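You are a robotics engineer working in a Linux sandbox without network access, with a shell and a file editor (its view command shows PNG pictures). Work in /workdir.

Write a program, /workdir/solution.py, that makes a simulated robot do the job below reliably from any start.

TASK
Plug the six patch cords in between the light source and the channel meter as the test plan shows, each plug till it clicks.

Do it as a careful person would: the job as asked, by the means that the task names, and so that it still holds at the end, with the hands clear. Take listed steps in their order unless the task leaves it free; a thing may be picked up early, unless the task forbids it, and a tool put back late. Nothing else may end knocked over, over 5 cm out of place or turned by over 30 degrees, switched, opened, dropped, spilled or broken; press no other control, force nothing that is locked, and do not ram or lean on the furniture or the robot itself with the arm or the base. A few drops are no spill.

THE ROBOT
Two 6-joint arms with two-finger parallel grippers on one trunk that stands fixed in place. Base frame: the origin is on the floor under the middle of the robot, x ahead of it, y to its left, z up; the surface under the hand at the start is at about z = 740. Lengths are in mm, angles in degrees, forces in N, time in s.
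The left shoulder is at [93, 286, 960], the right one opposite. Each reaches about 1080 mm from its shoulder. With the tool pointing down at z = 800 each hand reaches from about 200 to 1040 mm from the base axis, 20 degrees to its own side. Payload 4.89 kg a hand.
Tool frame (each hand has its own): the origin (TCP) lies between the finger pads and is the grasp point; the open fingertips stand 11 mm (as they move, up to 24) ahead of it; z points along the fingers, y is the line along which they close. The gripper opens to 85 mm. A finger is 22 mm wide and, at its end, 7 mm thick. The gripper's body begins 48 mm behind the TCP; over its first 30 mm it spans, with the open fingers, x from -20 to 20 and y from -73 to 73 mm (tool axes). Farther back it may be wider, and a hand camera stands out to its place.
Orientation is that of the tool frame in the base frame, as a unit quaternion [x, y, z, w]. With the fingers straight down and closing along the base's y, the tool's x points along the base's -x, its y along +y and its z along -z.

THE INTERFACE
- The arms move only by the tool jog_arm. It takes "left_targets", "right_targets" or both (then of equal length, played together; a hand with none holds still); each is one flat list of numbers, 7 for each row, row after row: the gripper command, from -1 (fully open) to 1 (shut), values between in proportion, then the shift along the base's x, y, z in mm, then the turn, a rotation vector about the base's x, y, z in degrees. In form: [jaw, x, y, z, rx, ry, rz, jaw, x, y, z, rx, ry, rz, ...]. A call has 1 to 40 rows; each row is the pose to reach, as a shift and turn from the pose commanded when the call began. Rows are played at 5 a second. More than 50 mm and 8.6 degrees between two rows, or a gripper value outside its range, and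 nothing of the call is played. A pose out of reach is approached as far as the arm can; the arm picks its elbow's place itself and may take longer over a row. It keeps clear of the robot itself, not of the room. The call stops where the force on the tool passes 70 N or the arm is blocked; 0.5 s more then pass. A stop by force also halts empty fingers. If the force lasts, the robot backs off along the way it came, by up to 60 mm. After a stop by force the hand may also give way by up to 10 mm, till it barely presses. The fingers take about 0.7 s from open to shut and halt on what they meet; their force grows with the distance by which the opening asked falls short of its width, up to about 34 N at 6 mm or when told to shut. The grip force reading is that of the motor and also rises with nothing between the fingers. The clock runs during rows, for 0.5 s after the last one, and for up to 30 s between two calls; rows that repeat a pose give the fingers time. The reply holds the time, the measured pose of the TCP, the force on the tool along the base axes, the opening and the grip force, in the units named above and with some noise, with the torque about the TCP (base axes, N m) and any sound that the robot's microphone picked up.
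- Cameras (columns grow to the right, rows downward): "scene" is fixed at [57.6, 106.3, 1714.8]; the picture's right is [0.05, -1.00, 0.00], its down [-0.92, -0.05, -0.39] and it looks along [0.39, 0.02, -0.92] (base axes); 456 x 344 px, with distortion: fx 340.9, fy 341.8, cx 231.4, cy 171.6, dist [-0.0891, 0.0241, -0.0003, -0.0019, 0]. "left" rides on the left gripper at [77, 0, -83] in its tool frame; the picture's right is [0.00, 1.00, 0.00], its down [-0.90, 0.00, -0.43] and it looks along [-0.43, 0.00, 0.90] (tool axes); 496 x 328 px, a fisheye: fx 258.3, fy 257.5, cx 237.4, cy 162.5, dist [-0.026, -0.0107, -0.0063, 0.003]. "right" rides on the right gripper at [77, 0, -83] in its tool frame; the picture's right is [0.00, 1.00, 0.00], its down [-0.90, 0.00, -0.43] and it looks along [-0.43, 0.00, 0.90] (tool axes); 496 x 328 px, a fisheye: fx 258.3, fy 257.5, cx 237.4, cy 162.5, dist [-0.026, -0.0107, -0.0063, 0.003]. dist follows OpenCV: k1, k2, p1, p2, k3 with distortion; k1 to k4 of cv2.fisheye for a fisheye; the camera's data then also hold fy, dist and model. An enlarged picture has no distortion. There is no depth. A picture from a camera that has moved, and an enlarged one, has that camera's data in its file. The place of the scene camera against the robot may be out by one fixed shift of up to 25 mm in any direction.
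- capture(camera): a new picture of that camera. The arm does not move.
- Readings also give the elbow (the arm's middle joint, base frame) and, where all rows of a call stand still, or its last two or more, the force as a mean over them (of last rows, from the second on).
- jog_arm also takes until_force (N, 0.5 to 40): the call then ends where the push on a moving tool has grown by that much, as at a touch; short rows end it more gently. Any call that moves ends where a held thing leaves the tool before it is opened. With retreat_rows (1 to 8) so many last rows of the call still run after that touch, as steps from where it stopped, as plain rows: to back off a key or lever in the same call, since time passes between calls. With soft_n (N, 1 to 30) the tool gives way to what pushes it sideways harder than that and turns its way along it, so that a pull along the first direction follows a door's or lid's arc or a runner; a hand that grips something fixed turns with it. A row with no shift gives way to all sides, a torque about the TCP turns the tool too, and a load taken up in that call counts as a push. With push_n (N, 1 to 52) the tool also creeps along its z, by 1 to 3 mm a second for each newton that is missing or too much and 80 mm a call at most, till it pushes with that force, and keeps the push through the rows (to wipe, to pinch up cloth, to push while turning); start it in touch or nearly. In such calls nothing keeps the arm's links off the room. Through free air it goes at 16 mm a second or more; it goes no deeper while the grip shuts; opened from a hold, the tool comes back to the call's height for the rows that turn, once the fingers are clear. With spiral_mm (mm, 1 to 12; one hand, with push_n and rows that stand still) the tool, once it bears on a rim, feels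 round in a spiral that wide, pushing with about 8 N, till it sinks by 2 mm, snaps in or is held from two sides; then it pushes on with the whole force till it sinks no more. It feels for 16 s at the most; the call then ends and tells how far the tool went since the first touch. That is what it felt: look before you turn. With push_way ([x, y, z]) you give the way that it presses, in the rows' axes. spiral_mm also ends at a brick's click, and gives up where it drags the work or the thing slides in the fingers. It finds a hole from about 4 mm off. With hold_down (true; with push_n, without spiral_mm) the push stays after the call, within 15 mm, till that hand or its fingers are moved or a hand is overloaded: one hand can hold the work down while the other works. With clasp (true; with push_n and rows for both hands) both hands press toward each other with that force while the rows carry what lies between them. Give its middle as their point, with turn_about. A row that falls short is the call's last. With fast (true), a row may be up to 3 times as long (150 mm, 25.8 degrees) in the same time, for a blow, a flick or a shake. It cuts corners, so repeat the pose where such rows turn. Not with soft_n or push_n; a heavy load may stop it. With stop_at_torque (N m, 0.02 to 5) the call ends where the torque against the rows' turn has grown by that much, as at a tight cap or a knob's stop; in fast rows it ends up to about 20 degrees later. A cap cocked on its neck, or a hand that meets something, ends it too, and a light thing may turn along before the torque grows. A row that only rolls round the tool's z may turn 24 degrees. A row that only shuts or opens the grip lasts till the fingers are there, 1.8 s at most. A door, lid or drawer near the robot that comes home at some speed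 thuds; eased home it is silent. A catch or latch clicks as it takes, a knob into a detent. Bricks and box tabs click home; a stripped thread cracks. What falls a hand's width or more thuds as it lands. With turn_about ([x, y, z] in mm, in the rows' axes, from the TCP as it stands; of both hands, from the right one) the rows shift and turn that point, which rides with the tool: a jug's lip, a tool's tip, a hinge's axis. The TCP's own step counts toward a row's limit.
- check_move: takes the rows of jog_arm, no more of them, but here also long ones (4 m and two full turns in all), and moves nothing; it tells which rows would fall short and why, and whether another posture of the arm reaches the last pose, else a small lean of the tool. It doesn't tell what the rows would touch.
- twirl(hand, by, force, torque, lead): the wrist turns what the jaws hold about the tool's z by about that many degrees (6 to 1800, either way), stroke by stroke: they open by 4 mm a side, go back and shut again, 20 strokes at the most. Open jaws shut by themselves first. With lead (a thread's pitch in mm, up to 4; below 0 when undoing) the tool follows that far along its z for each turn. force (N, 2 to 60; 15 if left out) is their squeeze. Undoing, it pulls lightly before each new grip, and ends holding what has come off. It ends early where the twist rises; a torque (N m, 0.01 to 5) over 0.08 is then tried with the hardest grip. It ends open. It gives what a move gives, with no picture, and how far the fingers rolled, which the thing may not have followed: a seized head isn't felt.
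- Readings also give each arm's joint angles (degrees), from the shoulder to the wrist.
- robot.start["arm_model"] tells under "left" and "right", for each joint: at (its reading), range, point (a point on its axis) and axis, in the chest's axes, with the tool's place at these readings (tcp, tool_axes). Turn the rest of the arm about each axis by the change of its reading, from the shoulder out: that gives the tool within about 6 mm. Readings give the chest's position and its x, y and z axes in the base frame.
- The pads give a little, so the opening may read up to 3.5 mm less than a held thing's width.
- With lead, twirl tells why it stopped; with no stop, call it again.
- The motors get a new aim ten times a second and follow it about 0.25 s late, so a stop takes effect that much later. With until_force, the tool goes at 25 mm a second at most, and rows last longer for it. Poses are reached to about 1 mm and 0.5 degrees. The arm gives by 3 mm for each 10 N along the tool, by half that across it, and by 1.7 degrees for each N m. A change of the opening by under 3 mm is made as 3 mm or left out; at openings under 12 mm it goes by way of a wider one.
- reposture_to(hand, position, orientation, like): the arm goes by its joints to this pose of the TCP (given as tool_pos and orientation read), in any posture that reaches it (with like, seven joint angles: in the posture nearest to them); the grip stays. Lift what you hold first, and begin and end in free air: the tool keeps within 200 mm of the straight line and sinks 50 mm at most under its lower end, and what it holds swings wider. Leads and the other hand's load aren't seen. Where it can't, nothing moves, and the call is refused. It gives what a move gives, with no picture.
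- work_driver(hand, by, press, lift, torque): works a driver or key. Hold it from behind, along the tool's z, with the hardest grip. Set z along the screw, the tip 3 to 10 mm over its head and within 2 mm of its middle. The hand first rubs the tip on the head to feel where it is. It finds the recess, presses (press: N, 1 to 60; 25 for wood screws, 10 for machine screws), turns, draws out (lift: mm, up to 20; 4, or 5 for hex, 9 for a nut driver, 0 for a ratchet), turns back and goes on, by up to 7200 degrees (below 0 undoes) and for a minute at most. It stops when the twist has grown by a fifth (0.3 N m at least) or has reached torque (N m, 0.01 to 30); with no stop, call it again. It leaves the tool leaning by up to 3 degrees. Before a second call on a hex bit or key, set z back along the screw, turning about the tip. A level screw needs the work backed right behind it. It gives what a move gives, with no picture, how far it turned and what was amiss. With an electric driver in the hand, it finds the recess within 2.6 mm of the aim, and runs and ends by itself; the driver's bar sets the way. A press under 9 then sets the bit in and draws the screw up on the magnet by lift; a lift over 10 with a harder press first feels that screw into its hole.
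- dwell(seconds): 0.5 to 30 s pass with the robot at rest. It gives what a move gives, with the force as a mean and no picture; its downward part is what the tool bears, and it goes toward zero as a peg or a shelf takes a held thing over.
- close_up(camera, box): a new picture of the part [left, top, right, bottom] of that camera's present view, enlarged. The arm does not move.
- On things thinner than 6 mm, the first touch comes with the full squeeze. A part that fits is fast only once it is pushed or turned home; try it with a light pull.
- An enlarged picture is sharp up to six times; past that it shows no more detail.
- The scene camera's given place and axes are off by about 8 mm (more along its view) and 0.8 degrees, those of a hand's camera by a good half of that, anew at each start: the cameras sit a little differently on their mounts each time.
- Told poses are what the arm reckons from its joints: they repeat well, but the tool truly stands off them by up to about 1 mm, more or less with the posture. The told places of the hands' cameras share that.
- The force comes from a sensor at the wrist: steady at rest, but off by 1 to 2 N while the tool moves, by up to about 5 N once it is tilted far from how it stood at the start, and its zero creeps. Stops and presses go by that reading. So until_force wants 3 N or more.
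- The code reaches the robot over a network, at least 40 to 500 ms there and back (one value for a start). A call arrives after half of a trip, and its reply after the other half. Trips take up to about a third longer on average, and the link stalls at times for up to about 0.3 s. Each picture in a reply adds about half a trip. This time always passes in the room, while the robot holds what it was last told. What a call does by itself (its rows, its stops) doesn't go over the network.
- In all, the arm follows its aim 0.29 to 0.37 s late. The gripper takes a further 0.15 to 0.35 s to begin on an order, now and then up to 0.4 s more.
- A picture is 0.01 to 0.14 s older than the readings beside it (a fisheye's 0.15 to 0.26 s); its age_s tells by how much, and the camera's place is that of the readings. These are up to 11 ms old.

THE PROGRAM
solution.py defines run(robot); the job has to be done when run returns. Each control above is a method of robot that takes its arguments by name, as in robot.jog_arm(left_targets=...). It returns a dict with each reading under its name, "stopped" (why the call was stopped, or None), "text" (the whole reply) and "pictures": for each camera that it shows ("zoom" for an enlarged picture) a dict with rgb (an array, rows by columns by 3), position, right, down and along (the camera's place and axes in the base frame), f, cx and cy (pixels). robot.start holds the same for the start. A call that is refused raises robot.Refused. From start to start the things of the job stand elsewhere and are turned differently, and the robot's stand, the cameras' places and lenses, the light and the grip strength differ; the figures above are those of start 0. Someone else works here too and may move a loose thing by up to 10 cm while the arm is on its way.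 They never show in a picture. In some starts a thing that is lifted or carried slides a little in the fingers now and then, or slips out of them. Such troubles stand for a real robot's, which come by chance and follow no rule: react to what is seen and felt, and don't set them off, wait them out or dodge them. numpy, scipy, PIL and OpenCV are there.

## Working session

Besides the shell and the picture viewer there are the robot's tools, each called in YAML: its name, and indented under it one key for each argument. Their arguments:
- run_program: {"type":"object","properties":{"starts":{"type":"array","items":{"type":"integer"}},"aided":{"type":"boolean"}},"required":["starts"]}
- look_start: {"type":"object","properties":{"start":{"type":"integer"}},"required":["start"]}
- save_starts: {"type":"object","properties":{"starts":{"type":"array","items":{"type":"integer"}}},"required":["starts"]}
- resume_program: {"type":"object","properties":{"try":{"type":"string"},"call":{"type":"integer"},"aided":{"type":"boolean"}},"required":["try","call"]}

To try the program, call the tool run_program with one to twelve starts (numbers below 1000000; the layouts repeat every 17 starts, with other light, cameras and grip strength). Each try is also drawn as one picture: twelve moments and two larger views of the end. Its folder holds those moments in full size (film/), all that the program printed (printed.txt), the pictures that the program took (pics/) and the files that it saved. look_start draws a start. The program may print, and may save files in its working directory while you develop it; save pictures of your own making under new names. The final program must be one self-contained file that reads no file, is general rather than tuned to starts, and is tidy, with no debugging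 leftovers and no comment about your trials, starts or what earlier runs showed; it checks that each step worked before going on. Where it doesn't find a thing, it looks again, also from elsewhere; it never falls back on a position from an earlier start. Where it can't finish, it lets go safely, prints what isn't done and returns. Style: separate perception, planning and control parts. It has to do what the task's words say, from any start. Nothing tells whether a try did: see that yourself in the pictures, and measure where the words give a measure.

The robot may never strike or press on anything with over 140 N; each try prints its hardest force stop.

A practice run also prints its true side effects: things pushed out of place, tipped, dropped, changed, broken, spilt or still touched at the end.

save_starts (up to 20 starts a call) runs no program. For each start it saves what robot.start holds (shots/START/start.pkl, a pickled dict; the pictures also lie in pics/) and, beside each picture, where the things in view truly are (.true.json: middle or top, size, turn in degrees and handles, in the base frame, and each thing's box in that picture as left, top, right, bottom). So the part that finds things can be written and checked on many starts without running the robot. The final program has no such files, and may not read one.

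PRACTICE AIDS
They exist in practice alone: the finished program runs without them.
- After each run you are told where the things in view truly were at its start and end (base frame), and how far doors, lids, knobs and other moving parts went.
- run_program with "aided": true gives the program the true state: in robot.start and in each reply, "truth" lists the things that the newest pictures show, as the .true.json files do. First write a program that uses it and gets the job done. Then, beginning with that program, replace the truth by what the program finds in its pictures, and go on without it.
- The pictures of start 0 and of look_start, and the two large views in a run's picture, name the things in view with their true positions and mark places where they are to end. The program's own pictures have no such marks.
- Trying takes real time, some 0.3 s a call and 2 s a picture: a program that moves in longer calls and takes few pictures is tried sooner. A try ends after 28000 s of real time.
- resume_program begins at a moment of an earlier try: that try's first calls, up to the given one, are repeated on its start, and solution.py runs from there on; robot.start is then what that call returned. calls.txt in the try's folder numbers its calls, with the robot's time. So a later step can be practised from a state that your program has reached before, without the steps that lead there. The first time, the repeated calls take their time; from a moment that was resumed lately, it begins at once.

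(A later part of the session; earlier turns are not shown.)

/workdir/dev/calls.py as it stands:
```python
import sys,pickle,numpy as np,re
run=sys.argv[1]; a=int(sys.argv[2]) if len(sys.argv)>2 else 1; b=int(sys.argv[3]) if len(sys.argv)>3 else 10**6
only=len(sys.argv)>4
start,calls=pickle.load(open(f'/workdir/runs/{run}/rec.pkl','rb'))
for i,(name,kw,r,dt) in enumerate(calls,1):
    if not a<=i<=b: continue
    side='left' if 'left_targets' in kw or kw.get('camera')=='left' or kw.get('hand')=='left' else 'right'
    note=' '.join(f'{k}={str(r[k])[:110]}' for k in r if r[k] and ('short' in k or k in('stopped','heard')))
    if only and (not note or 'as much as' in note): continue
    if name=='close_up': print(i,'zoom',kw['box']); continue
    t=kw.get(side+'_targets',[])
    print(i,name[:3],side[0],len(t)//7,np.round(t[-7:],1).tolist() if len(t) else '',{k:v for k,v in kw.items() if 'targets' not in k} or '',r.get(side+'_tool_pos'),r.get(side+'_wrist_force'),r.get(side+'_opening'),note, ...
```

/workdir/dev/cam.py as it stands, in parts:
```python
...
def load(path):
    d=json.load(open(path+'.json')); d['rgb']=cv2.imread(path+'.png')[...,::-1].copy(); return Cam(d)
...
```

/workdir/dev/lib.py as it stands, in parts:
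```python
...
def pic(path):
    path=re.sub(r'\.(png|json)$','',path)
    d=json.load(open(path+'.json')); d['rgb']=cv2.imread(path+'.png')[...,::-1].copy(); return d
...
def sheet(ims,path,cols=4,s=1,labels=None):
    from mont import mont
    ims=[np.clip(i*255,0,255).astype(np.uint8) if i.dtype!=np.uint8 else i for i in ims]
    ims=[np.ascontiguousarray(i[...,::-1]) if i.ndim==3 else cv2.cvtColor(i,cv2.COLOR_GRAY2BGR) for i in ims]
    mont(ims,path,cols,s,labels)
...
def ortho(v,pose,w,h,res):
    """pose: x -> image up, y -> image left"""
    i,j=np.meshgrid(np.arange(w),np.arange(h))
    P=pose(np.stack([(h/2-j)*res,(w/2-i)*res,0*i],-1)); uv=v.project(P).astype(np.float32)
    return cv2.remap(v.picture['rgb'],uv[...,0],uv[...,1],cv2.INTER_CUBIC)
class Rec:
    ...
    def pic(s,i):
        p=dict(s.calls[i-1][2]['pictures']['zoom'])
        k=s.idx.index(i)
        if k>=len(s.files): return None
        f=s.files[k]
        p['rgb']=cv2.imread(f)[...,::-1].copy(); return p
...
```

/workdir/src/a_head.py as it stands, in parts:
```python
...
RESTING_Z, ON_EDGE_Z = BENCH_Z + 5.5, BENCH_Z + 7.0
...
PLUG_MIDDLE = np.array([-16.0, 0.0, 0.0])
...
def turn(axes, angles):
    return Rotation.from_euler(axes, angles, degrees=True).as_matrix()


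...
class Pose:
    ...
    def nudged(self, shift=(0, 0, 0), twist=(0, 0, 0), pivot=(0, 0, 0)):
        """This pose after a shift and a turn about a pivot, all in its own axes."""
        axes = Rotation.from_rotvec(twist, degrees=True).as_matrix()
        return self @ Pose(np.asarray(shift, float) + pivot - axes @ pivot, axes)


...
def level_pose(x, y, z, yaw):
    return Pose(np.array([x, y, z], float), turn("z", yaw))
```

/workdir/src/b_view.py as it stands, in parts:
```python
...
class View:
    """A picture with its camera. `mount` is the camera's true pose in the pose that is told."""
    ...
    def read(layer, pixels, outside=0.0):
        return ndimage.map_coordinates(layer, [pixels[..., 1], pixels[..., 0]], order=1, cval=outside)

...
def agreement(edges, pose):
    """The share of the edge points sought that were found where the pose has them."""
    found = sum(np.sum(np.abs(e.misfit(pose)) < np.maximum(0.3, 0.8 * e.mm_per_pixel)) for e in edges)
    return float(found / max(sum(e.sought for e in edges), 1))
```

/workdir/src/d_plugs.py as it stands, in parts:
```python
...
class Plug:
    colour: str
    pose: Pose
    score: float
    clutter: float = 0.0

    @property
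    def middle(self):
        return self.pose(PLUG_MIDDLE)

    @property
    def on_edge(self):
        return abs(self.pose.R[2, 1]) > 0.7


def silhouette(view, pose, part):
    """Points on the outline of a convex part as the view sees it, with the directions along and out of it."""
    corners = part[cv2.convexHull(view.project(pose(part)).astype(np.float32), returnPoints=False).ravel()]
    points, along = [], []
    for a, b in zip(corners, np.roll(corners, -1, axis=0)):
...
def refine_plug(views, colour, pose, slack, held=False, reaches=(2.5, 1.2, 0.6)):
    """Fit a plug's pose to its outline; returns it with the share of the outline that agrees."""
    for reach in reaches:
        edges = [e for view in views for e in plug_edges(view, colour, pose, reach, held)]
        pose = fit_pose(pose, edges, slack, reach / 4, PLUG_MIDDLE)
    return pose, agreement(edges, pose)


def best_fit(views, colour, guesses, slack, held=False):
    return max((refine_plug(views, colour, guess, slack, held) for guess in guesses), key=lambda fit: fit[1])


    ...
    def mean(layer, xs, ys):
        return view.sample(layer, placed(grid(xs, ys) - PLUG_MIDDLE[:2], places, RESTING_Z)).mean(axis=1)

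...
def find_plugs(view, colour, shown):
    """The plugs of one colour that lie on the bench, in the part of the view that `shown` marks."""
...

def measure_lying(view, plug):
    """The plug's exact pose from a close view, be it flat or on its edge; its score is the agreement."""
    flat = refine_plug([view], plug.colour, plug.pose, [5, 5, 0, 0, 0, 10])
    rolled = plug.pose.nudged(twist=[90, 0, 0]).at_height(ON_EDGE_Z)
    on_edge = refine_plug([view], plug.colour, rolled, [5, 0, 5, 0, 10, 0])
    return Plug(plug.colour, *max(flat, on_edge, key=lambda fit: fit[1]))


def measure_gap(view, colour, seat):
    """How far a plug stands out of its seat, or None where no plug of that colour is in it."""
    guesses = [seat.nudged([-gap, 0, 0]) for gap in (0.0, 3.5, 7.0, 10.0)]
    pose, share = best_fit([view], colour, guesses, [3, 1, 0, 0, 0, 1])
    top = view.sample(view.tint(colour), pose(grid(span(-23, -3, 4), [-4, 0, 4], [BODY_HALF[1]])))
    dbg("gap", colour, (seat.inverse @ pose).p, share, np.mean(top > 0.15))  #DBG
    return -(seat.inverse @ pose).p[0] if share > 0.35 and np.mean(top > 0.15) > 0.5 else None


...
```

```bash
cd /workdir && grep -h -A1 " enter " runs/011_start*/log.txt | grep -v "^--" | grep -B1 spiral | grep -v "^--" | cut -c1-110; grep -h " enter " runs/011_start*/log.txt | wc -l; grep -h trial runs/012_start26/log.txt | cut -c1-200 | head -12;  grep -h trial runs/012_start5/log.txt | cut -c1-200 | head -6; grep -c RIM runs/012*/log.txt
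```

```text
 126 enter [-9.07 0.04 0.14] [0.81 -0.22 0.10] True
 127 spiral [-3.25 -0.68 0.42] [-0.07 1.44 -1.40] [-7.33 0.13 0.52] stopped in row 7 (left hand): it sank and 
 355 enter [-7.96 -0.57 0.01] [1.88 -1.24 -0.24] True
 356 spiral [-3.60 -1.62 0.09] [2.44 2.35 1.80] [-7.67 0.07 1.13] stopped in row 7 (left hand): it sank and be
 361 enter [-9.57 -0.03 0.00] [0.34 -0.76 0.49] True
 362 spiral [-4.75 0.16 0.20] [-0.80 1.84 1.89] [-6.96 -0.05 2.48] stopped in row 7 (left hand): it sank and b
 416 enter [-8.00 0.32 0.02] [1.24 0.11 0.59] True
 417 spiral [-2.59 -0.39 0.31] [-1.50 2.57 -0.79] [-7.06 -0.85 -0.94] stopped in row 7 (left hand): it sank an
 455 enter [-9.25 0.47 0.30] [0.22 0.04 1.87] True
 456 spiral [-4.61 0.53 0.33] [-0.57 1.05 1.53] [-6.85 1.05 2.20] stopped in row 7 (left hand): it sank and be
 513 enter [-8.67 0.31 -0.02] [-0.78 -0.24 0.42] True
 514 spiral [-3.38 -6.67 0.79] [-0.08 -0.14 -2.90] [-7.64 0.86 2.33] stopped in row 7 (left hand): the held th
 772 enter [-9.41 0.94 0.02] [-0.49 -0.25 0.88] True
 773 spiral [-3.89 -0.92 0.63] [1.68 2.52 0.15] [-7.93 -0.33 0.03] stopped in row 7 (left hand): it sank and b
 877 enter [-7.89 -0.14 0.68] [0.16 -0.90 0.06] True
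 878 spiral [-5.50 0.01 0.44] [0.30 1.09 1.44] [-7.29 -0.07 0.66] None 
1025 enter [-10.01 0.12 -0.22] [-0.77 -0.20 0.63] True
1026 spiral [-4.97 0.91 1.11] [-0.69 1.43 1.12] [-7.38 -0.13 1.87] stopped in row 7 (right hand): it sank and 
1262 enter [-12.08 -0.75 0.54] [0.04 -0.31 -0.17] True
1263 spiral [-6.61 0.09 0.41] [-0.95 0.70 1.70] [-7.08 0.80 1.20] stopped in row 7 (right hand): it sank and b
44
  63 trial [0.00 0.00 0.00] {} [0.00 0.00 0.00] start [-1.04 -0.47] [-3.47 0.15 0.02] [-9.69 0.68 0.44] [-0.97 -0.15 0.12] [-9.39 -1.06 0.10] [-0.21 -0.05 -0.15] 
  70 trial [0.00 -1.00 0.00] {} [0.00 0.00 0.00] start [-0.63 -0.09] [-3.92 -0.28 -0.10] [-8.90 0.40 1.01] [-1.33 -0.34 -0.01] [-9.56 0.08 0.62] [-0.21 -0.73 -0.16] 
  77 trial [0.00 1.00 0.00] {} [0.00 0.00 0.00] start [-0.27 0.23] [-4.03 -0.01 0.14] [-8.54 -1.32 0.55] [-1.53 -0.06 0.34] [-9.65 -1.46 0.47] [-0.05 1.45 0.19] 
  84 trial [0.00 -2.00 0.00] {} [0.00 0.00 0.00] start [0.24 0.80] [-3.38 -0.17 -0.33] [-9.33 -0.82 -0.44] [-0.98 -0.22 -0.33] [-9.76 -1.54 -0.47] [-0.02 -1.43 0.50] 
  91 trial [0.00 2.00 0.00] {} [0.00 0.00 0.00] start [0.79 -0.28] [-4.10 -0.05 0.17] [-8.44 -2.49 1.94] [-1.80 -0.10 0.17] [-11.06 -3.23 1.61] [-0.14 2.16 -0.37] 
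  97 trial [0.00 -3.00 0.00] {} [0.00 0.00 0.00] start [0.06 -0.02] [-3.99 -0.14 -0.30] [-11.10 -1.09 1.34] [-1.98 -0.04 -0.10] [-12.64 -0.62 1.70] [0.12 -2.24 -0.33] 
 104 trial [0.00 0.00 0.00] {} [0.00 0.00 0.00] start [0.03 0.76] [-4.32 0.21 0.16] [-9.17 -0.65 -1.55] [-0.96 0.24 0.12] [-9.27 -0.81 -2.21] [-0.08 -0.05 -0.05] snap
 121 trial [0.00 -1.00 0.00] {} [0.00 0.00 0.00] start [0.68 0.78] [-4.47 0.27 0.04] [-9.75 -2.15 1.38] [-0.77 0.28 0.04] [-9.13 -0.31 0.64] [0.03 -0.86 -0.07] snap
 138 trial [0.00 1.00 0.00] {} [0.00 0.00 0.00] start [0.04 0.13] [-4.29 0.04 0.28] [-9.66 -1.82 2.72] [-2.33 0.09 0.43] [-10.31 0.33 1.15] [0.16 1.46 0.05] 
 145 trial [0.00 -2.00 0.00] {} [0.00 0.00 0.00] start [-0.30 0.52] [-4.34 0.06 -0.29] [-9.04 -0.46 0.26] [-1.55 -0.10 0.01] [-8.91 0.38 0.04] [0.03 -1.78 -0.08] 
 150 trial [0.00 -1.00 -1.50] {} [0.00 0.00 0.00] start [-0.19 0.24] [-4.11 0.18 -0.01] [-9.29 -0.29 1.04] [-0.61 0.00 0.29] [-9.35 -0.45 0.54] [-1.36 -0.73 -0.11] snap
 167 trial [0.00 -1.00 1.50] {} [0.00 0.00 0.00] start [0.25 0.64] [-3.95 -0.11 0.10] [-8.56 -0.28 1.41] [-1.88 -0.05 -0.15] [-8.84 -0.43 1.46] [1.65 -0.63 -0.06] 
  60 trial [0.00 0.00 0.00] {} [0.00 0.00 0.00] start [-0.30 -0.02] [-3.83 -0.20 0.15] [-9.10 -0.53 1.80] [-0.77 -0.33 0.10] [-11.07 -1.33 2.19] [-0.26 0.50 -0.45] 
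  67 trial [0.00 -1.00 0.00] {} [0.00 0.00 0.00] start [0.16 -0.63] [-4.84 -0.54 0.07] [-11.15 -0.32 1.81] [-0.96 -0.58 -0.04] [-10.30 -0.02 2.80] [-0.28 -0.65 0.25] snap
  84 trial [0.00 1.00 0.00] {} [0.00 0.00 0.00] start [0.40 -0.13] [-4.53 -0.62 0.22] [-11.82 -0.53 2.18] [-1.23 -0.59 0.32] [-12.21 -1.05 1.86] [-0.21 2.23 -0.11] 
  89 trial [0.00 -2.00 0.00] {} [0.00 0.00 0.00] start [-0.24 -0.17] RIM [-12.02 -0.31 -0.32]
  93 trial [0.00 2.00 0.00] {} [0.00 0.00 0.00] start [0.35 -0.30] RIM [-11.60 -0.63 0.47]
  97 trial [0.00 -3.00 0.00] {} [0.00 0.00 0.00] start [0.05 -0.38] RIM [-11.74 -0.89 -0.58]
runs/012_start0/log.txt:11
runs/012_start12/log.txt:11
runs/012_start22/log.txt:4
runs/012_start26/log.txt:5
runs/012_start5/log.txt:20
```

```bash
cd /workdir && for r in 0 12 22 26; do echo == $r; grep -h -E "trial" runs/012_start$r/log.txt | sed -E 's/\[0.00 0.00 0.00\] start/start/' | awk '{ if ($0 ~ /RIM/) print; else printf("ok%s ", ($0 ~ /snap/)?"*":"") }' | cut -c1-170; done
```

```text
== 0
ok ok ok ok ok ok ok  109 trial [0.00 -1.00 0.00] {} start [0.35 -0.18] RIM [-9.33 0.41 -0.23]
 113 trial [0.00 1.00 0.00] {} start [0.29 -0.32] RIM [-9.32 0.52 -0.08]
ok ok ok  138 trial [-2.00 -1.00 0.00] {} start [-0.27 -0.43] RIM [-9.47 -0.01 -0.36]
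ok ok ok*  175 trial [0.00 -1.00 0.00] {'y': -0.5} start [-0.74 0.69] RIM [-14.59 -0.98 0.62]
 179 trial [0.00 -1.00 0.00] {'y': 0.5} start [-1.27 0.69] RIM [-10.77 -1.29 0.55]
 183 trial [0.00 1.00 0.00] {} [0.00 1.00 0.00] start [-1.13 0.68] RIM [-12.82 -1.09 0.94]
 187 trial [0.00 1.00 0.00] {} [0.00 0.00 1.00] start [-1.20 0.61] RIM [-11.88 -1.27 0.88]
 191 trial [0.00 1.00 0.00] {} [1.50 0.00 0.00] start [-1.19 0.67] RIM [-12.53 -1.23 0.92]
 195 trial [0.00 2.00 0.00] {} [0.00 1.00 0.00] start [-1.13 0.63] RIM [-12.60 -1.05 1.10]
 199 trial [0.00 2.00 0.00] {} [0.00 0.00 1.00] start [-1.08 0.69] RIM [-12.60 -1.09 1.10]
 203 trial [0.00 2.00 0.00] {} [1.50 0.00 0.00] start [-1.15 0.67] RIM [-12.55 -1.08 1.16]
== 12
  61 trial [0.00 0.00 0.00] {} start [-0.12 -0.60] RIM [-9.33 -0.10 -0.10]
ok ok ok ok ok ok ok ok ok  127 trial [0.00 -1.00 -1.50] {} start [0.59 0.10] RIM [-9.63 0.85 0.22]
ok  138 trial [-2.00 -1.00 0.00] {} start [0.89 0.16] RIM [-9.78 0.54 0.09]
ok  149 trial [0.00 -1.00 0.00] {'z': -0.5} start [0.18 0.14] RIM [-9.92 0.04 0.22]
 153 trial [0.00 -1.00 0.00] {'z': 0.5} start [0.43 0.47] RIM [-10.03 -0.14 0.22]
ok  164 trial [0.00 -1.00 0.00] {'y': 0.5} start [0.13 0.50] RIM [-9.83 -0.01 0.12]
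 168 trial [0.00 1.00 0.00] {} [0.00 1.00 0.00] start [0.13 0.53] RIM [-9.64 -0.21 0.49]
 172 trial [0.00 1.00 0.00] {} [0.00 0.00 1.00] start [-0.63 -0.07] RIM [-9.34 -0.36 0.39]
 176 trial [0.00 1.00 0.00] {} [1.50 0.00 0.00] start [0.07 0.33] RIM [-10.44 0.05 -0.11]
ok*  198 trial [0.00 2.00 0.00] {} [0.00 0.00 1.00] start [0.48 -0.76] RIM [-9.64 -0.21 0.01]
 202 trial [0.00 2.00 0.00] {} [1.50 0.00 0.00] start [-0.07 -0.96] RIM [-9.49 -0.12 -0.04]
== 22
ok ok ok ok ok ok ok ok  115 trial [0.00 1.00 0.00] {} start [-0.23 0.38] RIM [-9.80 -0.01 0.23]
ok ok* ok  150 trial [-2.00 -1.00 0.00] {} start [-0.52 -0.12] RIM [-9.36 0.12 -0.01]
ok ok ok* ok* ok  208 trial [0.00 1.00 0.00] {} [0.00 1.00 0.00] start [0.16 -0.82] RIM [-9.51 -0.11 0.13]
ok ok*  234 trial [0.00 2.00 0.00] {} [0.00 1.00 0.00] start [0.66 -0.63] RIM [-9.50 0.28 0.15]
ok ok 
== 26
ok ok ok ok ok ok ok* ok* ok ok ok* ok  172 trial [-2.00 -1.00 0.00] {} start [-0.03 -0.44] RIM [-9.30 0.38 0.10]
 176 trial [2.00 -1.00 0.00] {} start [-0.03 -0.64] RIM [-9.58 -0.69 -0.10]
ok ok*  205 trial [0.00 -1.00 0.00] {'y': -0.5} start [-1.22 -0.63] RIM [-9.91 -0.90 -0.17]
ok ok ok ok  235 trial [0.00 2.00 0.00] {} [0.00 1.00 0.00] start [0.72 -0.58] RIM [-9.35 0.26 0.41]
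 239 trial [0.00 2.00 0.00] {} [0.00 0.00 1.00] start [0.03 0.22] RIM [-9.40 0.36 0.26]
ok 
```

```bash
cd /workdir && grep -h pinched runs/011_start*/log.txt | cut -c1-110; grep -h -E " down " runs/011_start*/log.txt | awk '{gsub(/[\[\]]/,""); if ($5>1.0) print $1,$3,$4,$5,$6,$7,$8}'; sed -n 1,8p runs/011_start26/log.txt | cut -c1-420; grep -A3 "=====" runs/011_start26/log.txt | grep -B1 " drag " | head -24 | cut -c1-150
```

```text
 155 pinched 1.90 [-0.91 0.72 2.60] [-0.02 -0.55 0.39]
 564 pinched 1.60 [1.28 -0.03 2.10] [-0.64 -0.21 -0.13]
 671 pinched 1.10 [0.03 0.36 0.70] [-0.86 0.34 0.16]
  80 pinched 2.30 [-0.15 -0.53 1.40] [0.01 0.47 1.19]
 238 pinched 1.30 [-0.09 -0.14 1.25] [-0.64 -0.53 1.37]
 387 pinched 2.00 [-0.38 -0.21 1.40] [-0.13 -1.04 1.16]
 481 pinched 0.70 [-0.24 0.21 1.00] [-0.07 -0.80 0.87]
 530 pinched 0.70 [-0.39 0.68 1.45] [1.50 1.97 1.77]
 595 pinched 0.70 [0.07 -0.38 1.90] [0.44 1.25 0.17]
 976 pinched 1.60 [-0.25 -0.01 1.80] [-0.12 0.64 1.61]
 992 pinched 1.60 [-0.55 -0.45 1.70] [-0.19 0.78 1.74]
1101 pinched 0.70 [1.79 0.96 1.60] [-0.41 0.14 2.47]
253 the fingers do not get down
610 the fingers do not get down
662 the fingers do not get down
676 the fingers do not get down
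741 0.58 -0.09 1.80 -0.38 0.43 3.27
807 -0.01 0.16 6.59 0.20 0.10 3.40
807 the fingers do not get down
906 the fingers do not get down
927 the fingers do not get down
944 the fingers do not get down
961 the fingers do not get down
1065 2.43 1.33 4.05 1.69 1.42 9.30
1065 the fingers do not get down
1086 the fingers do not get down
1124 1.14 0.76 5.90 -0.50 0.40 2.20
1124 the fingers do not get down
1145 3.03 1.19 9.25 1.50 0.80 4.50
1145 the fingers do not get down
1191 the fingers do not get down
1234 -0.66 -0.63 10.10 -0.50 0.10 3.00
1234 the fingers do not get down
1294 0.14 0.78 5.46 0.20 1.10 5.30
1294 the fingers do not get down
1315 0.64 0.76 10.52 0.70 0.90 5.70
1315 the fingers do not get down
1383 0.14 1.01 5.26 1.40 1.10 6.30
1383 the fingers do not get down
1443 the fingers do not get down
1464 -0.30 1.98 4.96 0.90 0.40 6.50
1464 the fingers do not get down
   5 rows [534.50 -134.00 785.00] -6.00 [0.89 0.93 0.79 0.65 0.59 0.60] [542.00 142.00 785.00] 1.50 [0.56 0.61 0.84 0.67 0.73 0.88]
  17 cal left [-0.08 -0.39 7.32] [0.40 -0.07 -0.17] [545.72 140.94 785.00] 1.10 1.00
  30 cal right [3.65 -1.49 -16.51] [-0.46 -0.21 -0.04] [537.36 -130.51 785.00] -5.90 1.00
  32 card 7.20 0 0.96 0.29 [2.00 1.00 4.00 0.00 5.00 3.00] [np.float32(0.9578207), np.float32(0.5316679)]
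  32 card 11.65 1 0.95 0.19 [3.00 0.00 1.00 2.00 4.00 5.00] [np.float32(0.5025696), np.float32(0.9487007)]
  38 overview or1.00/0.0(599,296,0) or0.75/0.0(600,344,-2) ye1.00/0.0(462,-201,0) ye1.00/0.0(460,-248,-6) gr1.00/0.0(453,-57,-8) gr1.00/0.0(462,-10,-10) aq1.00/0.0(493,75,-2) aq1.00/0.0(491,27,-2) bl1.00/0.0(483,238,12) bl1.00/0.0(491,190,10) vi1.00/0.0(430,-154,-4) vi1.00/0.0(419,-114,20)
  38 costs or02:2.77 or13:5.81 ye01:3.93 ye10:3.53 gr04:3.19 gr11:3.07 aq00:2.74 aq12:2.86 bl05:2.29 bl14:6.49 vi03:2.27 vi15:3.27
  38 ===== violet (0, 3) try 1
  74 ===== aqua (0, 0) try 1
  75 drag left [424.65 77.03 762.80] [176.09 0.00 180.00] [-34.64 -20.00 0.00]
--
 233 ===== orange (1, 3) try 1
 234 drag left [518.09 291.84 764.35] [-176.35 10.00 180.00] [-129.90 -75.00 0.00]
--
 249 ===== blue (1, 4) try 1
 250 drag left [447.30 178.28 762.80] [-165.49 0.00 -180.00] [-40.00 -69.28 0.00]
--
 382 ===== blue (1, 4) try 2
 383 drag left [415.08 160.81 762.80] [-144.75 0.00 -180.00] [-40.00 -69.28 0.00]
--
 476 ===== violet (1, 5) try 2
 477 drag left [428.74 -27.41 762.80] [156.23 0.00 180.00] [-38.82 144.89 0.00]
--
 524 ===== orange (1, 3) try 3
 525 drag right [465.79 -99.88 764.35] [122.32 10.00 180.00] [-77.27 20.71 0.00]
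--
 590 ===== yellow (0, 1) try 3
 591 drag right [393.53 -208.22 762.80] [96.26 0.00 180.00] [15.53 57.96 0.00]
--
 606 ===== aqua (0, 0) try 3
 607 drag right [452.86 54.76 762.80] [-145.49 0.00 -180.00] [15.53 57.96 0.00]
--
```

```bash
cd /workdir && python3 - <<'E'
import json,glob,numpy as np
for s in range(17):
    t=json.load(open(glob.glob(f'shots/{s}/pics/*scene*.true.json')[0]))
    if s==0: print(type(t), str(t)[:900])
    break
E
```

```text
<class 'dict'> {'time_s': 0.0, 'things': [{'name': 'orange patch cord', 'centre': [318.0, 304.0, 742.0], 'corners': [[223.0, 294.0, 741.0], [427.0, 275.0, 745.0], [430.0, 323.0, 745.0], [224.0, 328.0, 741.0]], 'top_z': 745.0, 'box': [157, 184, 185, 255]}, {'name': 'orange plug', 'centre': [455.0, 322.0, 745.0], 'size': [14.0, 11.0, 54.0], 'yaw': -93.0, 'tilt': 90, 'foot_top_z': [740.0, 751.0], 'box': [168, 166, 174, 184]}, {'name': 'orange plug', 'centre': [452.0, 274.0, 745.0], 'size': [14.0, 11.0, 54.0], 'yaw': -93.0, 'tilt': 90, 'foot_top_z': [740.0, 751.0], 'box': [183, 168, 189, 185]}, {'name': 'blue patch cord', 'centre': [347.0, 202.0, 742.0], 'corners': [[250.0, 194.0, 741.0], [456.0, 173.0, 745.0], [459.0, 221.0, 745.0], [254.0, 225.0, 741.0]], 'top_z': 745.0, 'box': [194, 176, 219, 246]}, {'name': 'blue plug', 'centre': [484.0, 220.0, 745.0], 'size': [14.0, 11.0, 54.0], 'yaw': -93.0, 'tilt': 
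```

```bash
cd /workdir && python3 - <<'E'
import json,glob,numpy as np
for s in range(17):
    th=[]
    for f in glob.glob(f'shots/{s}/pics/*.true.json'):
        for t in json.load(open(f))['things']:
            if not any(t['name']==u['name'] and t.get('centre')==u.get('centre') for u in th): th.append(t)
    if s==0: print(sorted({t['name'] for t in th})); print([t for t in th if 'source' in t['name'] or 'meter' in t['name']])
    b=[t for t in th if t['name'] in('light source','channel meter')]
    pl=sorted([t for t in th if t['name'].endswith(' plug')],key=lambda t:-t['centre'][1])
    if len(b)==2:
        m=np.mean([t['centre'] for t in b],0)-[67,0,0]
        print(s,m[:2].round(),[t.get('yaw') for t in b],' '.join(f"{t['name'][0]}({t['centre'][0]-m[0]:.0f},{t['centre'][1]-m[1]:.0f},{t['yaw']+90:.0f})" for t in pl))
    else: print(s,len(b))
E
```

```text
['blue patch cord', 'blue plug', 'green patch cord', 'green plug', 'orange patch cord', 'orange plug', 'purple patch cord', 'purple plug', 'teal patch cord', 'teal plug', 'yellow patch cord']
[]
0 0
1 0
2 0
3 0
4 0
5 0
6 0
7 0
8 0
9 0
10 0
11 0
12 0
13 0
14 0
15 0
16 0
```

```bash
cd /workdir && grep -h -E " cal |overview" runs/*/log.txt | cut -c1-60 | head -0; for f in runs/*/log.txt; do if grep -q " overview " $f; then echo $f $(grep " cal " $f | head -2 | sed -E 's/.*\] \[([0-9.]+) (-?[0-9.]+) 785.00\] (-?[0-9.]+).*/(\1,\2,\3)/'); fi; done; python3 - <<'E'
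import json,glob,numpy as np
for s in range(17):
    th=[]
    for f in glob.glob(f'/workdir/shots/{s}/pics/*.true.json'):
        for t in json.load(open(f))['things']:
            if not any(t['name']==u['name'] and t.get('centre')==u.get('centre') for u in th): th.append(t)
    pl=sorted([t for t in th if t['name'].endswith(' plug')],key=lambda t:-t['centre'][1])
    print(s,' '.join(f"{t['name'][0]}({t['centre'][0]:.0f},{t['centre'][1]:.0f},{t['yaw']+90:.0f})" for t in pl))
E
```

```text
runs/010_start0/log.txt 17 cal left [1.45 -0.64 -3.13] [542.66 187.78 784.35] 0.41 0.12 31 cal right [-0.80 -5.35 4.75] [533.90 -76.96 784.48] -1.73 0.12
runs/010_start18/log.txt 17 cal left [-2.04 -0.53 5.13] [545.51 146.87 785.51] -0.54 0.12 31 cal right [3.15 -3.18 5.13] [553.18 -125.59 784.67] -6.84 0.10
runs/010_start22/log.txt 17 cal left [0.26 -2.07 -4.10] [601.52 195.49 784.94] 0.91 0.06 31 cal right [-2.60 1.86 2.95] [605.69 -73.78 785.55] -5.08 0.09
runs/011_start0/log.txt (542.63,188.05,0.56) (534.28,-77.19,-2.05)
runs/011_start22/log.txt (601.92,195.77,1.09) (605.77,-73.61,-5.65)
runs/011_start26/log.txt (545.72,140.94,1.10) (537.36,-130.51,-5.90)
runs/012_start0/log.txt (542.67,187.98,0.57) (534.34,-76.91,-1.98)
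runs/012_start12/log.txt (649.01,139.99,0.01) (642.67,-128.88,-2.16)
runs/012_start22/log.txt (601.85,195.82,1.13) (605.79,-73.59,-5.57)
runs/012_start26/log.txt (545.95,140.69,1.31) (537.41,-130.76,-5.92)
runs/012_start5/log.txt (602.33,195.56,0.47) (606.42,-73.70,-5.74)
0 o(455,322,-3) o(452,274,-3) b(484,220,-3) b(481,172,-3) t(433,129,13) t(444,82,13) g(421,22,23) g(446,-20,28) p(467,-68,-8) p(461,-117,-5)
1 o(463,301,-18) o(448,255,-18) b(483,193,-18) b(467,148,-23) t(500,90,-30) t(477,47,-30) g(461,-16,21) g(477,-61,20) p(476,-110,1) p(473,-157,-2)
2 o(458,252,-25) o(437,208,-25) b(427,136,26) b(445,92,19) t(420,32,13) t(432,-11,2) g(421,-62,8) g(418,-109,1) p(401,-152,1) p(398,-196,-10)
3 o(482,384,12) o(492,337,12) b(489,228,-21) b(472,184,-22) t(482,132,11) t(498,87,13) g(499,43,-3) g(495,-5,-12) p(469,-61,-21) p(452,-106,-21)
4 o(461,275,-7) o(456,228,-7) b(451,178,30) b(473,137,26) t(476,61,6) t(481,14,3) g(466,-25,-7) g(460,-72,-14) p(462,-122,-6) p(458,-170,-6)
5 o(498,322,-4) o(495,274,-4) b(517,231,-4) b(514,183,-4) t(506,121,-8) t(499,73,-8) g(506,17,2) g(508,-31,2) p(517,-67,2) p(519,-115,2)
6 o(506,245,29) o(530,203,29) b(501,105,3) b(503,57,3) t(531,15,1) t(532,-33,1) g(486,-65,-5) g(482,-112,-5) p(506,-162,-6) p(501,-210,-6)
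7 o(466,269,1) o(467,221,1) b(439,188,-6) b(433,140,-8) t(470,80,-25) t(449,36,-27) g(424,-14,-9) g(416,-61,-10) p(418,-110,-2) p(414,-158,-2)
8 o(510,300,-13) o(499,253,-13) b(502,162,17) b(516,117,17) t(536,69,-6) t(528,22,-6) g(510,-28,-7) g(504,-75,-7) p(475,-125,2) p(477,-173,2)
9 o(599,343,0) o(599,295,0) b(483,236,10) b(491,189,10) t(493,74,-3) t(491,26,-3) g(461,-11,-9) g(453,-58,-9) p(420,-114,20) p(430,-154,-3)
10 o(607,344,8) o(614,297,8) b(507,233,-9) b(499,186,-9) t(502,102,20) t(519,57,22) g(414,-21,-7) g(405,-67,-11) p(432,-113,4) p(424,-159,-8)
11 o(569,171,-25) o(548,127,-25) b(547,65,32) b(576,26,35) t(547,-22,-11) t(546,-73,6) g(592,-115,-16) g(579,-161,-17) p(543,-218,-16) p(530,-264,-16)
12 o(581,282,2) o(582,234,2) b(518,165,22) b(533,120,19) t(587,71,-2) t(585,23,-3) g(516,-11,-7) g(516,-57,-33) p(542,-99,-15) p(534,-144,-29)
13 o(506,366,30) o(530,324,30) b(536,267,-32) b(511,227,-31) t(530,165,18) t(543,119,13) g(531,71,3) g(532,24,-1) p(433,4,31) p(457,-37,31)
14 o(472,334,21) o(487,292,9) b(510,235,-12) t(404,192,5) b(500,189,-13) t(408,144,5) g(449,52,0) g(449,4,0) p(478,-50,1) p(479,-98,1)
15 o(453,253,-2) o(451,205,-2) b(487,159,9) b(495,112,8) t(500,69,-11) t(490,22,-12) g(423,-19,7) g(433,-66,7) p(476,-116,-23) p(458,-161,-22)
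16 o(472,336,-2) o(471,288,-2) b(479,222,-16) b(466,175,-16) t(449,112,1) t(450,64,1) g(452,20,-10) g(443,-27,-10) p(437,-69,0) p(437,-117,0)
```

```bash
cd /workdir && cat > dev/t10.py <<'E'
import sys; sys.path.insert(0,'/workdir/dev')
def dbg(*a): pass
exec(open('/workdir/dev/lib.py').read())
def nums(s): return [float(x) for x in re.findall(r'-?\d+\.\d+',s)]
ims=[];labs=[]
for run in sys.argv[1:]:
    r=Rec(run); mounts={}
    for l in r.log:
        w=l.split()
        if len(w)>2 and w[1]=='cal':
            n=nums(l); mounts[w[2]]=Pose(np.array(n[:3]),turn('ZYX',n[3:6]))
    L=r.log
    for k,l in enumerate(L):
        w=l.split()
        if len(w)>2 and w[1]=='=====': col=w[2]
        if len(w)>2 and w[1]=='above':
            i=int(w[0]); p=r.pic(i)
            if p is None: continue
            closed=None
            for m in L[k+1:]:
                if '=====' in m: break
                if ' closed ' in m: closed=nums(m)[0]
            n=nums(l)
            if closed is not None and closed>13 and n[5]==0 and closed<14 and len(ims)%1==0 and np.random.rand()<0.75: continue
            v=View(p,mounts[r.calls[i-1][1]['camera']])
            pose=level_pose(n[0],n[1],747,n[3])
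            ims.append(ortho(v,pose,150,230,0.35)); labs.append(f'{run[-2:]} {i} {closed} r{n[5]:.0f}')
print(len(ims)); sheet(ims,'/workdir/v/a.png',9,1,labs)
E
python3 dev/t10.py 011_start0 011_start22 011_start26; ls runs/011_start26/pics | wc -l; ls runs/011_start26/pics | tail -3
```

```text
47
700
983_zoom.png
986_zoom.json
986_zoom.png
```

View /workdir/v/a.png

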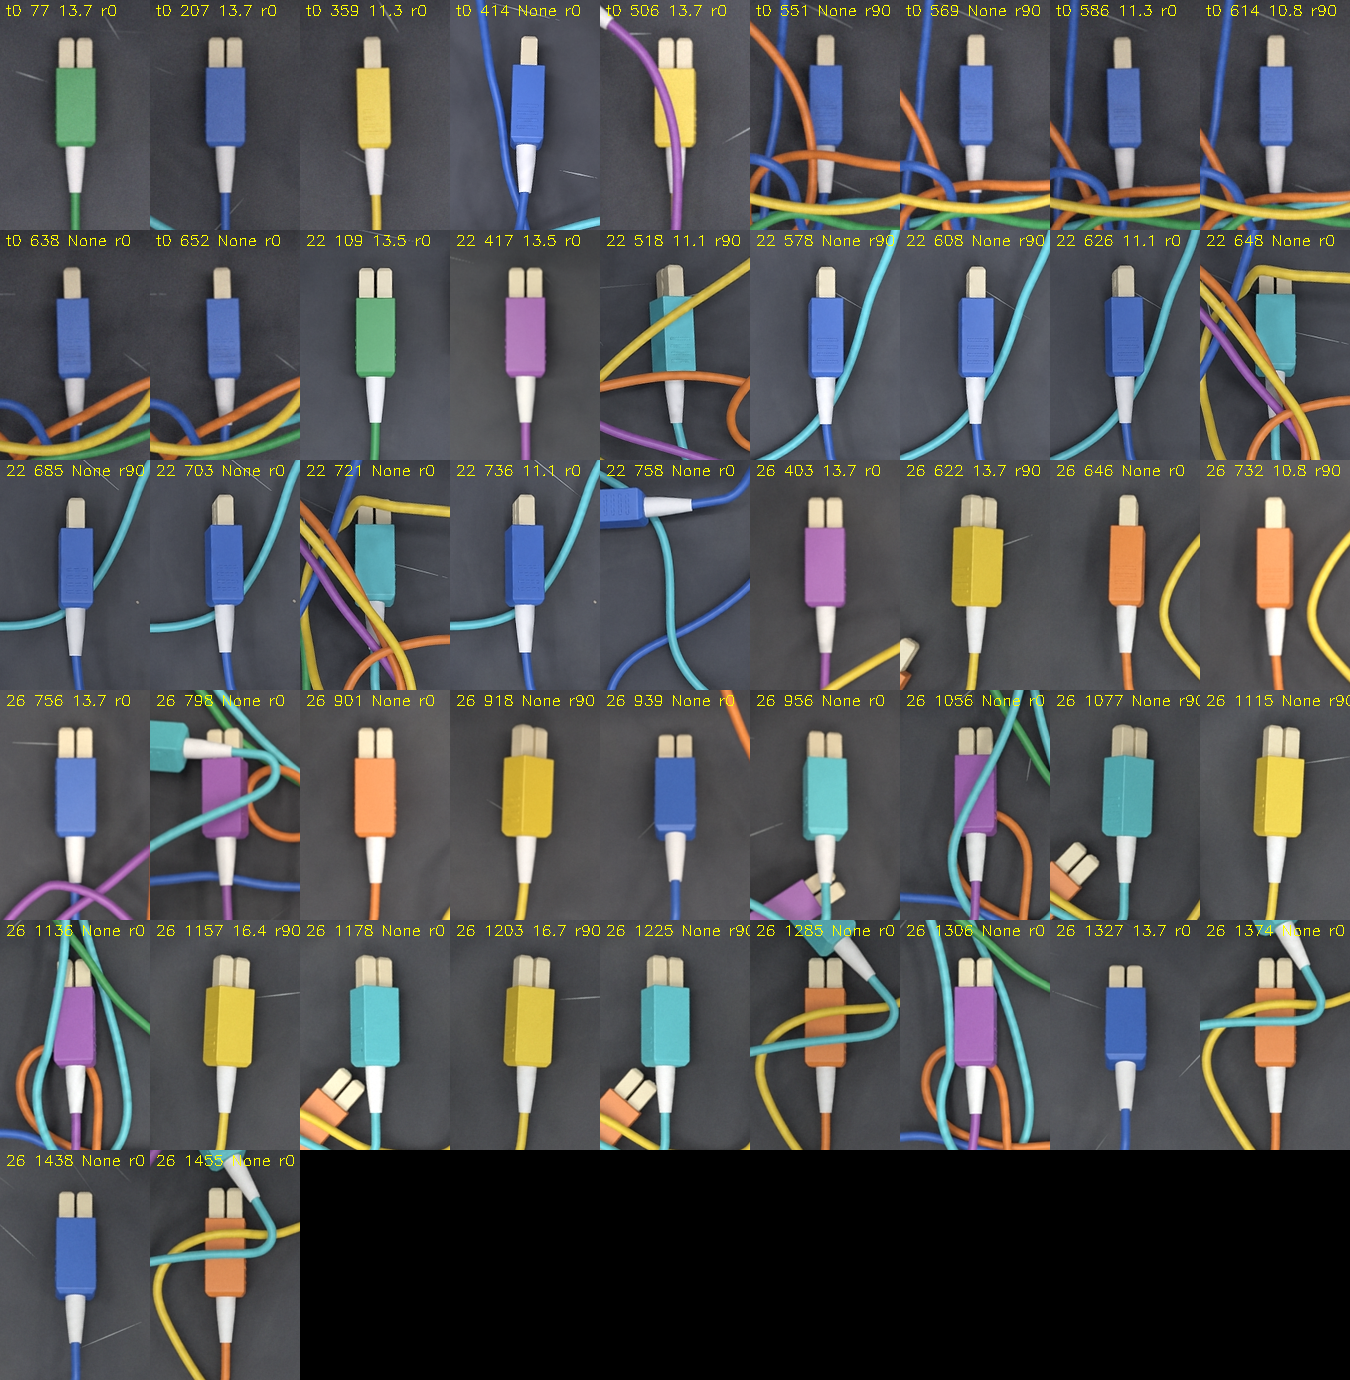

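```bash
cd /workdir && awk '$1>=896 && $1<=961' runs/011_start26/log.txt | grep -v -E "overview|costs" | cut -c1-170; python3 dev/calls.py 011_start26 900 909 | cut -c1-230;  awk '$1>=1435 && $1<=1445' runs/011_start26/log.txt | grep -v -E "overview|costs" | cut -c1-170
```

```text
 896 ===== orange (1, 3) try 6
 901 above [443.59 -138.33 745.50] [-42.08 0.00 0.00] 0.62 [1.0]
 903 behind [0.17 0.48 0.00] 0.88 both [0.13 0.13 -0.15] [-42.05 -0.85 -5.59] 0.72
 903 route 2 
 906 down [2.76 -0.06 -0.74] [-0.21 -0.25 1.96] None
 906 SETBACK the fingers do not get down beside the plug
 915 ===== yellow (0, 1) try 6
 918 above [437.66 -215.40 747.00] [1.41 0.00 90.00] 0.39 [1.0]
 920 route 5 [([0.0, -21.0, -59.0], 0.0), ([0.0, -21.0, -12.0], 0.0)]
 927 down [2.34 -0.70 -0.10] [0.36 -0.53 1.04] None
 927 SETBACK the fingers do not get down beside the plug
 936 ===== blue (1, 4) try 6
 939 above [446.69 168.74 745.50] [0.40 0.00 0.00] 0.37 [1.0]
 941 behind [0.70 0.41 0.00] 0.30 both [-0.95 -0.03 6.99] [0.46 20.08 -4.45] 0.75
 941 route 2 
 944 down [2.56 -0.19 -0.15] [-0.74 -0.70 1.56] None
 944 SETBACK the fingers do not get down beside the plug
 953 ===== aqua (0, 0) try 5
 956 above [478.99 1.35 745.50] [-18.46 0.00 0.00] 0.35 [1.0]
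 958 behind [0.07 0.35 0.00] 0.18 both [-0.31 -0.02 4.58] [-18.56 12.03 -14.48] 0.54
 958 route 2 
 961 down [2.39 -0.22 -0.65] [-0.37 -0.32 1.56] None
 961 SETBACK the fingers do not get down beside the plug
900 jog l 8 [0.5, 36.1, 104.0, -273.0, 0.0, 0.0, 0.0]  [487.2, -141.2, 900.5] [-0.6, -0.9, 1.1] 21.6  1s
901 zoom [164, 28, 311, 168]
902 jog l 9 [0.5, -45.2, 6.2, -74.1, -7.5, -19.5, -41.6]  [441.9, -135.2, 826.4] [-0.1, -0.4, 1.5] 21.6  2s
903 zoom [194, 77, 276, 187]
904 jog l 1 [0.5, 0.5, 0.3, -0.9, 0.0, 0.0, -0.1] {'until_force': 7.0} [442.5, -134.5, 825.5] [0.0, -0.6, 1.5] 21.6  1s
905 jog l 7 [0.5, 0.0, 0.0, -46.1, 0.0, 0.0, 0.0] {'until_force': 7.0} [442.4, -134.3, 779.7] [-0.2, -0.4, 1.7] 21.6  1s
906 jog l 7 [0.5, 0.0, 0.0, -13.0, 0.0, 0.0, 0.0] {'until_force': 7.0} [442.6, -134.3, 766.0] [-0.2, -0.2, 2.1] 21.6  1s
907 jog l 3 [0.5, 0.0, 0.0, 0.0, 0.0, 0.0, 0.0]  [442.6, -134.3, 766.1] [-0.3, -0.3, 2.0] 21.6  1s
908 jog l 4 [0.5, -3.8, 3.5, 25.0, 0.0, 0.0, 0.0] {'until_force': 10.0} [438.2, -131.6, 791.4] [-0.5, -0.5, 0.8] 22.0  1s
909 jog l 2 [0.5, 0.0, 0.0, 45.0, 0.0, 0.0, 0.0]  [438.0, -131.1, 836.6] [-0.5, -0.3, 0.5] 22.0  1s
1435 ===== blue (1, 4) try 10
1438 above [462.97 194.10 745.50] [22.79 0.00 0.00] 0.55 [1.0]
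1440 behind [0.18 -0.15 0.00] 0.50 both [-0.76 -0.20 3.78] [22.39 11.90 2.67] 0.88
1440 route 2 
1443 down [-1.09 1.55 -1.15] [0.13 -0.33 3.18] None
1443 SETBACK the fingers do not get down beside the plug
```

```bash
cd /workdir && cp -r src dev/src_v1 && python3 - <<'E'
import re
p='src/d_plugs.py'; s=open(p).read()
s=s.replace('''    @property
    def on_edge(self):
        return abs(self.pose.R[2, 1]) > 0.7
''','''    @property
    def roll(self):
        """How far it is turned about its axis from lying flat, be it on one broad face or the other."""
        return float((np.degrees(np.arctan2(self.pose.R[2, 1], self.pose.R[2, 2])) + 90) % 180 - 90)

    @property
    def on_edge(self):
        return abs(self.roll) > 55.0

    @property
    def lies_flat(self):
        return abs(self.middle[2] - RESTING_Z) < 1.3 and abs(self.pose.pitch) < 3.0 and abs(self.roll) < 10.0
''')
a=s.index('def measure_lying'); b=s.index('def measure_gap')
s=s[:a]+'''def measure_lying(above, behind, plug):
    """A plug's exact pose from two views; its score is the agreement. Its cord may hold it rolled or tail up."""
    def fitted(attitudes):
        guesses = [plug.pose.nudged([0, 0, rise], [0, dip, 0], PLUG_MIDDLE).nudged(twist=[roll, 0, 0])
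                   for rise, dip, roll in attitudes]
        return Plug(plug.colour, *best_fit([above, behind], plug.colour, guesses, [3, 3, 3, 15, 10, 10]))

    found = fitted([(0, 0, 0)])
    if found.score < 0.7 or not found.lies_flat:
        found = fitted([(0, 0, 0), (3, 0, 0), (6, 0, 0)]
                       + [(abs(dip) / 3.2 + rise, dip, roll) for dip in (-10, 0, 11, 22)
                          for roll, rise in ((0, 0), (30, 2.6), (-30, 2.6), (60, 3.1), (-60, 3.1), (90, 1.5))])
    if found.lies_flat:
        level = level_pose(*found.pose.p[:2], RESTING_Z, found.pose.yaw)
        found.pose = refine_plug([behind], plug.colour, level, [1, 1, 0, 0, 0, 2], reaches=(1.2, 0.6))[0]
    return found


'''+s[b:]
open(p,'w').write(s)
E
cat > dev/t10.py <<'E'
import sys; sys.path.insert(0,'/workdir/dev')
def dbg(*a): pass
exec(open('/workdir/dev/lib.py').read())
def euler(pose): return Rotation.from_matrix(pose.R).as_euler("ZYX", degrees=True)
def nums(s): return [float(x) for x in re.findall(r'-?\d+\.\d+',s)]
for run in sys.argv[1:]:
    r=Rec(run); mounts={}
    for l in r.log:
        w=l.split()
        if len(w)>2 and w[1]=='cal':
            n=nums(l); mounts[w[2]]=Pose(np.array(n[:3]),turn('ZYX',n[3:6]))
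    L=r.log; out=[]
    for k,l in enumerate(L):
        w=l.split()
        if len(w)>2 and w[1]=='=====': col=w[2]
        if len(w)>2 and w[1]=='above' and ' behind ' in L[k+1]:
            i=int(w[0]); j=int(L[k+1].split()[0]); p=r.pic(i); q=r.pic(j)
            if p is None or q is None: continue
            closed=None
            for m in L[k+1:]:
                if '=====' in m: break
                if ' closed ' in m: closed=nums(m)[0]
            n=nums(l); mt=mounts[r.calls[i-1][1]['camera']]
            v=View(p,mt); u=View(q,mt)
            near=[o for o in find_plugs(v,col,np.ones(v.size[::-1])) if np.linalg.norm(o.middle[:2]-n[:2])<20]
            t=time.time(); f=measure_lying(v,u,near[0])
            out.append(f"{i} {closed} c{near[0].score:.2f} s{f.score:.2f} "+('flat' if f.lies_flat else f"z{f.middle[2]-740:.1f} p{f.pose.pitch:.0f} r{f.roll:.0f}")+(f" {time.time()-t:.0f}s" if time.time()-t>1 else ''))
    print(run,' | '.join(out))
E
python3 dev/t10.py 011_start0 011_start22 011_start26
```

```text
011_start0 42 13.7 c1.00 s0.75 flat 2s | 77 13.7 c1.00 s0.85 flat | 115 13.7 c1.00 s0.88 flat | 169 13.7 c1.00 s0.74 flat | 207 13.7 c1.00 s0.76 flat | 244 13.7 c1.00 s0.75 flat | 284 13.7 c1.00 s0.68 flat 2s | 324 13.7 c1.00 s0.84 flat | 359 11.3 c0.88 s0.71 z7.2 p-2 r83 2s | 378 13.7 c1.00 s0.79 flat | 414 None c0.79 s0.62 z18.8 p3 r-89 2s | 429 13.7 c1.00 s0.79 flat 2s | 469 13.7 c1.00 s0.86 flat | 506 13.7 c0.87 s0.70 z7.5 p-3 r-2 2s | 586 11.3 c0.90 s0.69 z6.7 p0 r-85 2s | 638 None c0.88 s0.61 z6.5 p2 r-84 2s | 652 None c0.88 s0.61 z9.9 p3 r84 2s
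011_start22 42 13.5 c1.00 s0.75 flat | 75 13.5 c1.00 s0.79 flat | 109 13.5 c1.00 s0.82 flat | 147 13.5 c1.00 s0.85 flat | 185 13.5 c1.00 s0.81 flat | 225 13.5 c1.00 s0.83 flat | 266 13.5 c1.00 s0.80 flat | 303 13.5 c1.00 s0.78 flat | 340 13.5 c1.00 s0.69 flat 2s | 379 13.5 c0.99 s0.65 flat 2s | 417 13.5 c0.97 s0.77 flat | 454 13.5 c0.92 s0.71 z7.4 p-1 r-1 2s | 478 13.5 c1.00 s0.84 flat | 537 13.5 c0.92 s0.74 flat | 626 11.1 c0.94 s0.84 z8.1 p-3 r-83 2s | 703 None c0.94 s0.75 z12.5 p-7 r-84 2s | 736 11.1 c0.94 s0.84 z10.1 p-8 r-82 2s
011_start26 41 13.7 c1.00 s0.74 flat | 94 13.7 c1.00 s0.66 flat 2s | 128 13.7 c1.00 s0.71 flat | 165 13.7 c1.00 s0.67 flat 2s | 200 13.7 c0.83 s0.68 flat 2s | 265 13.7 c1.00 s0.87 flat | 307 13.7 c1.00 s0.69 flat 2s | 345 13.7 c1.00 s0.66 flat 2s | 403 13.7 c0.99 s0.74 flat | 439 13.7 c1.00 s0.78 flat | 495 13.1 c1.00 s0.67 z7.8 p-4 r-4 2s | 546 13.7 c1.00 s0.73 flat | 646 None c0.94 s0.61 z4.8 p2 r84 2s | 688 13.7 c1.00 s0.64 z7.6 p1 r19 2s | 756 13.7 c1.00 s0.82 flat | 798 None c0.96 s0.52 z9.8 p-8 r-8 2s | 819 13.7 c1.00 s0.67 flat 2s | 861 13.7 c1.00 s0.79 z10.6 p-16 r-4 2s | 901 None c1.00 s0.71 flat | 939 None c1.00 s0.76 z12.5 p-20 r-5 2s | 956 None c1.00 s0.73 z10.5 p-12 r14 2s | 1008 13.7 c1.00 s0.77 z10.6 p-14 r10 2s | 1056 None c0.90 s0.60 z7.9 p-9 r-4 2s | 1136 None c0.98 s0.51 z6.8 p-6 r-4 2s | 1246 13.7 c1.00 s0.82 z10.4 p-14 r-8 2s | 1285 None c0.93 s0.75 flat | 1306 None c1.00 s0.64 z8.8 p-5 r-5 2s | 1327 13.7 c1.00 s0.85 z12.3 p-21 r3 2s | 1374 None c1.00 s0.67 flat 2s | 1395 13.7 c1.00 s0.60 z9.2 p-5 r13 2s | 1438 None c1.00 s0.88 z9.3 p-12 r3 2s | 1455 None c0.94 s0.73 flat
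```

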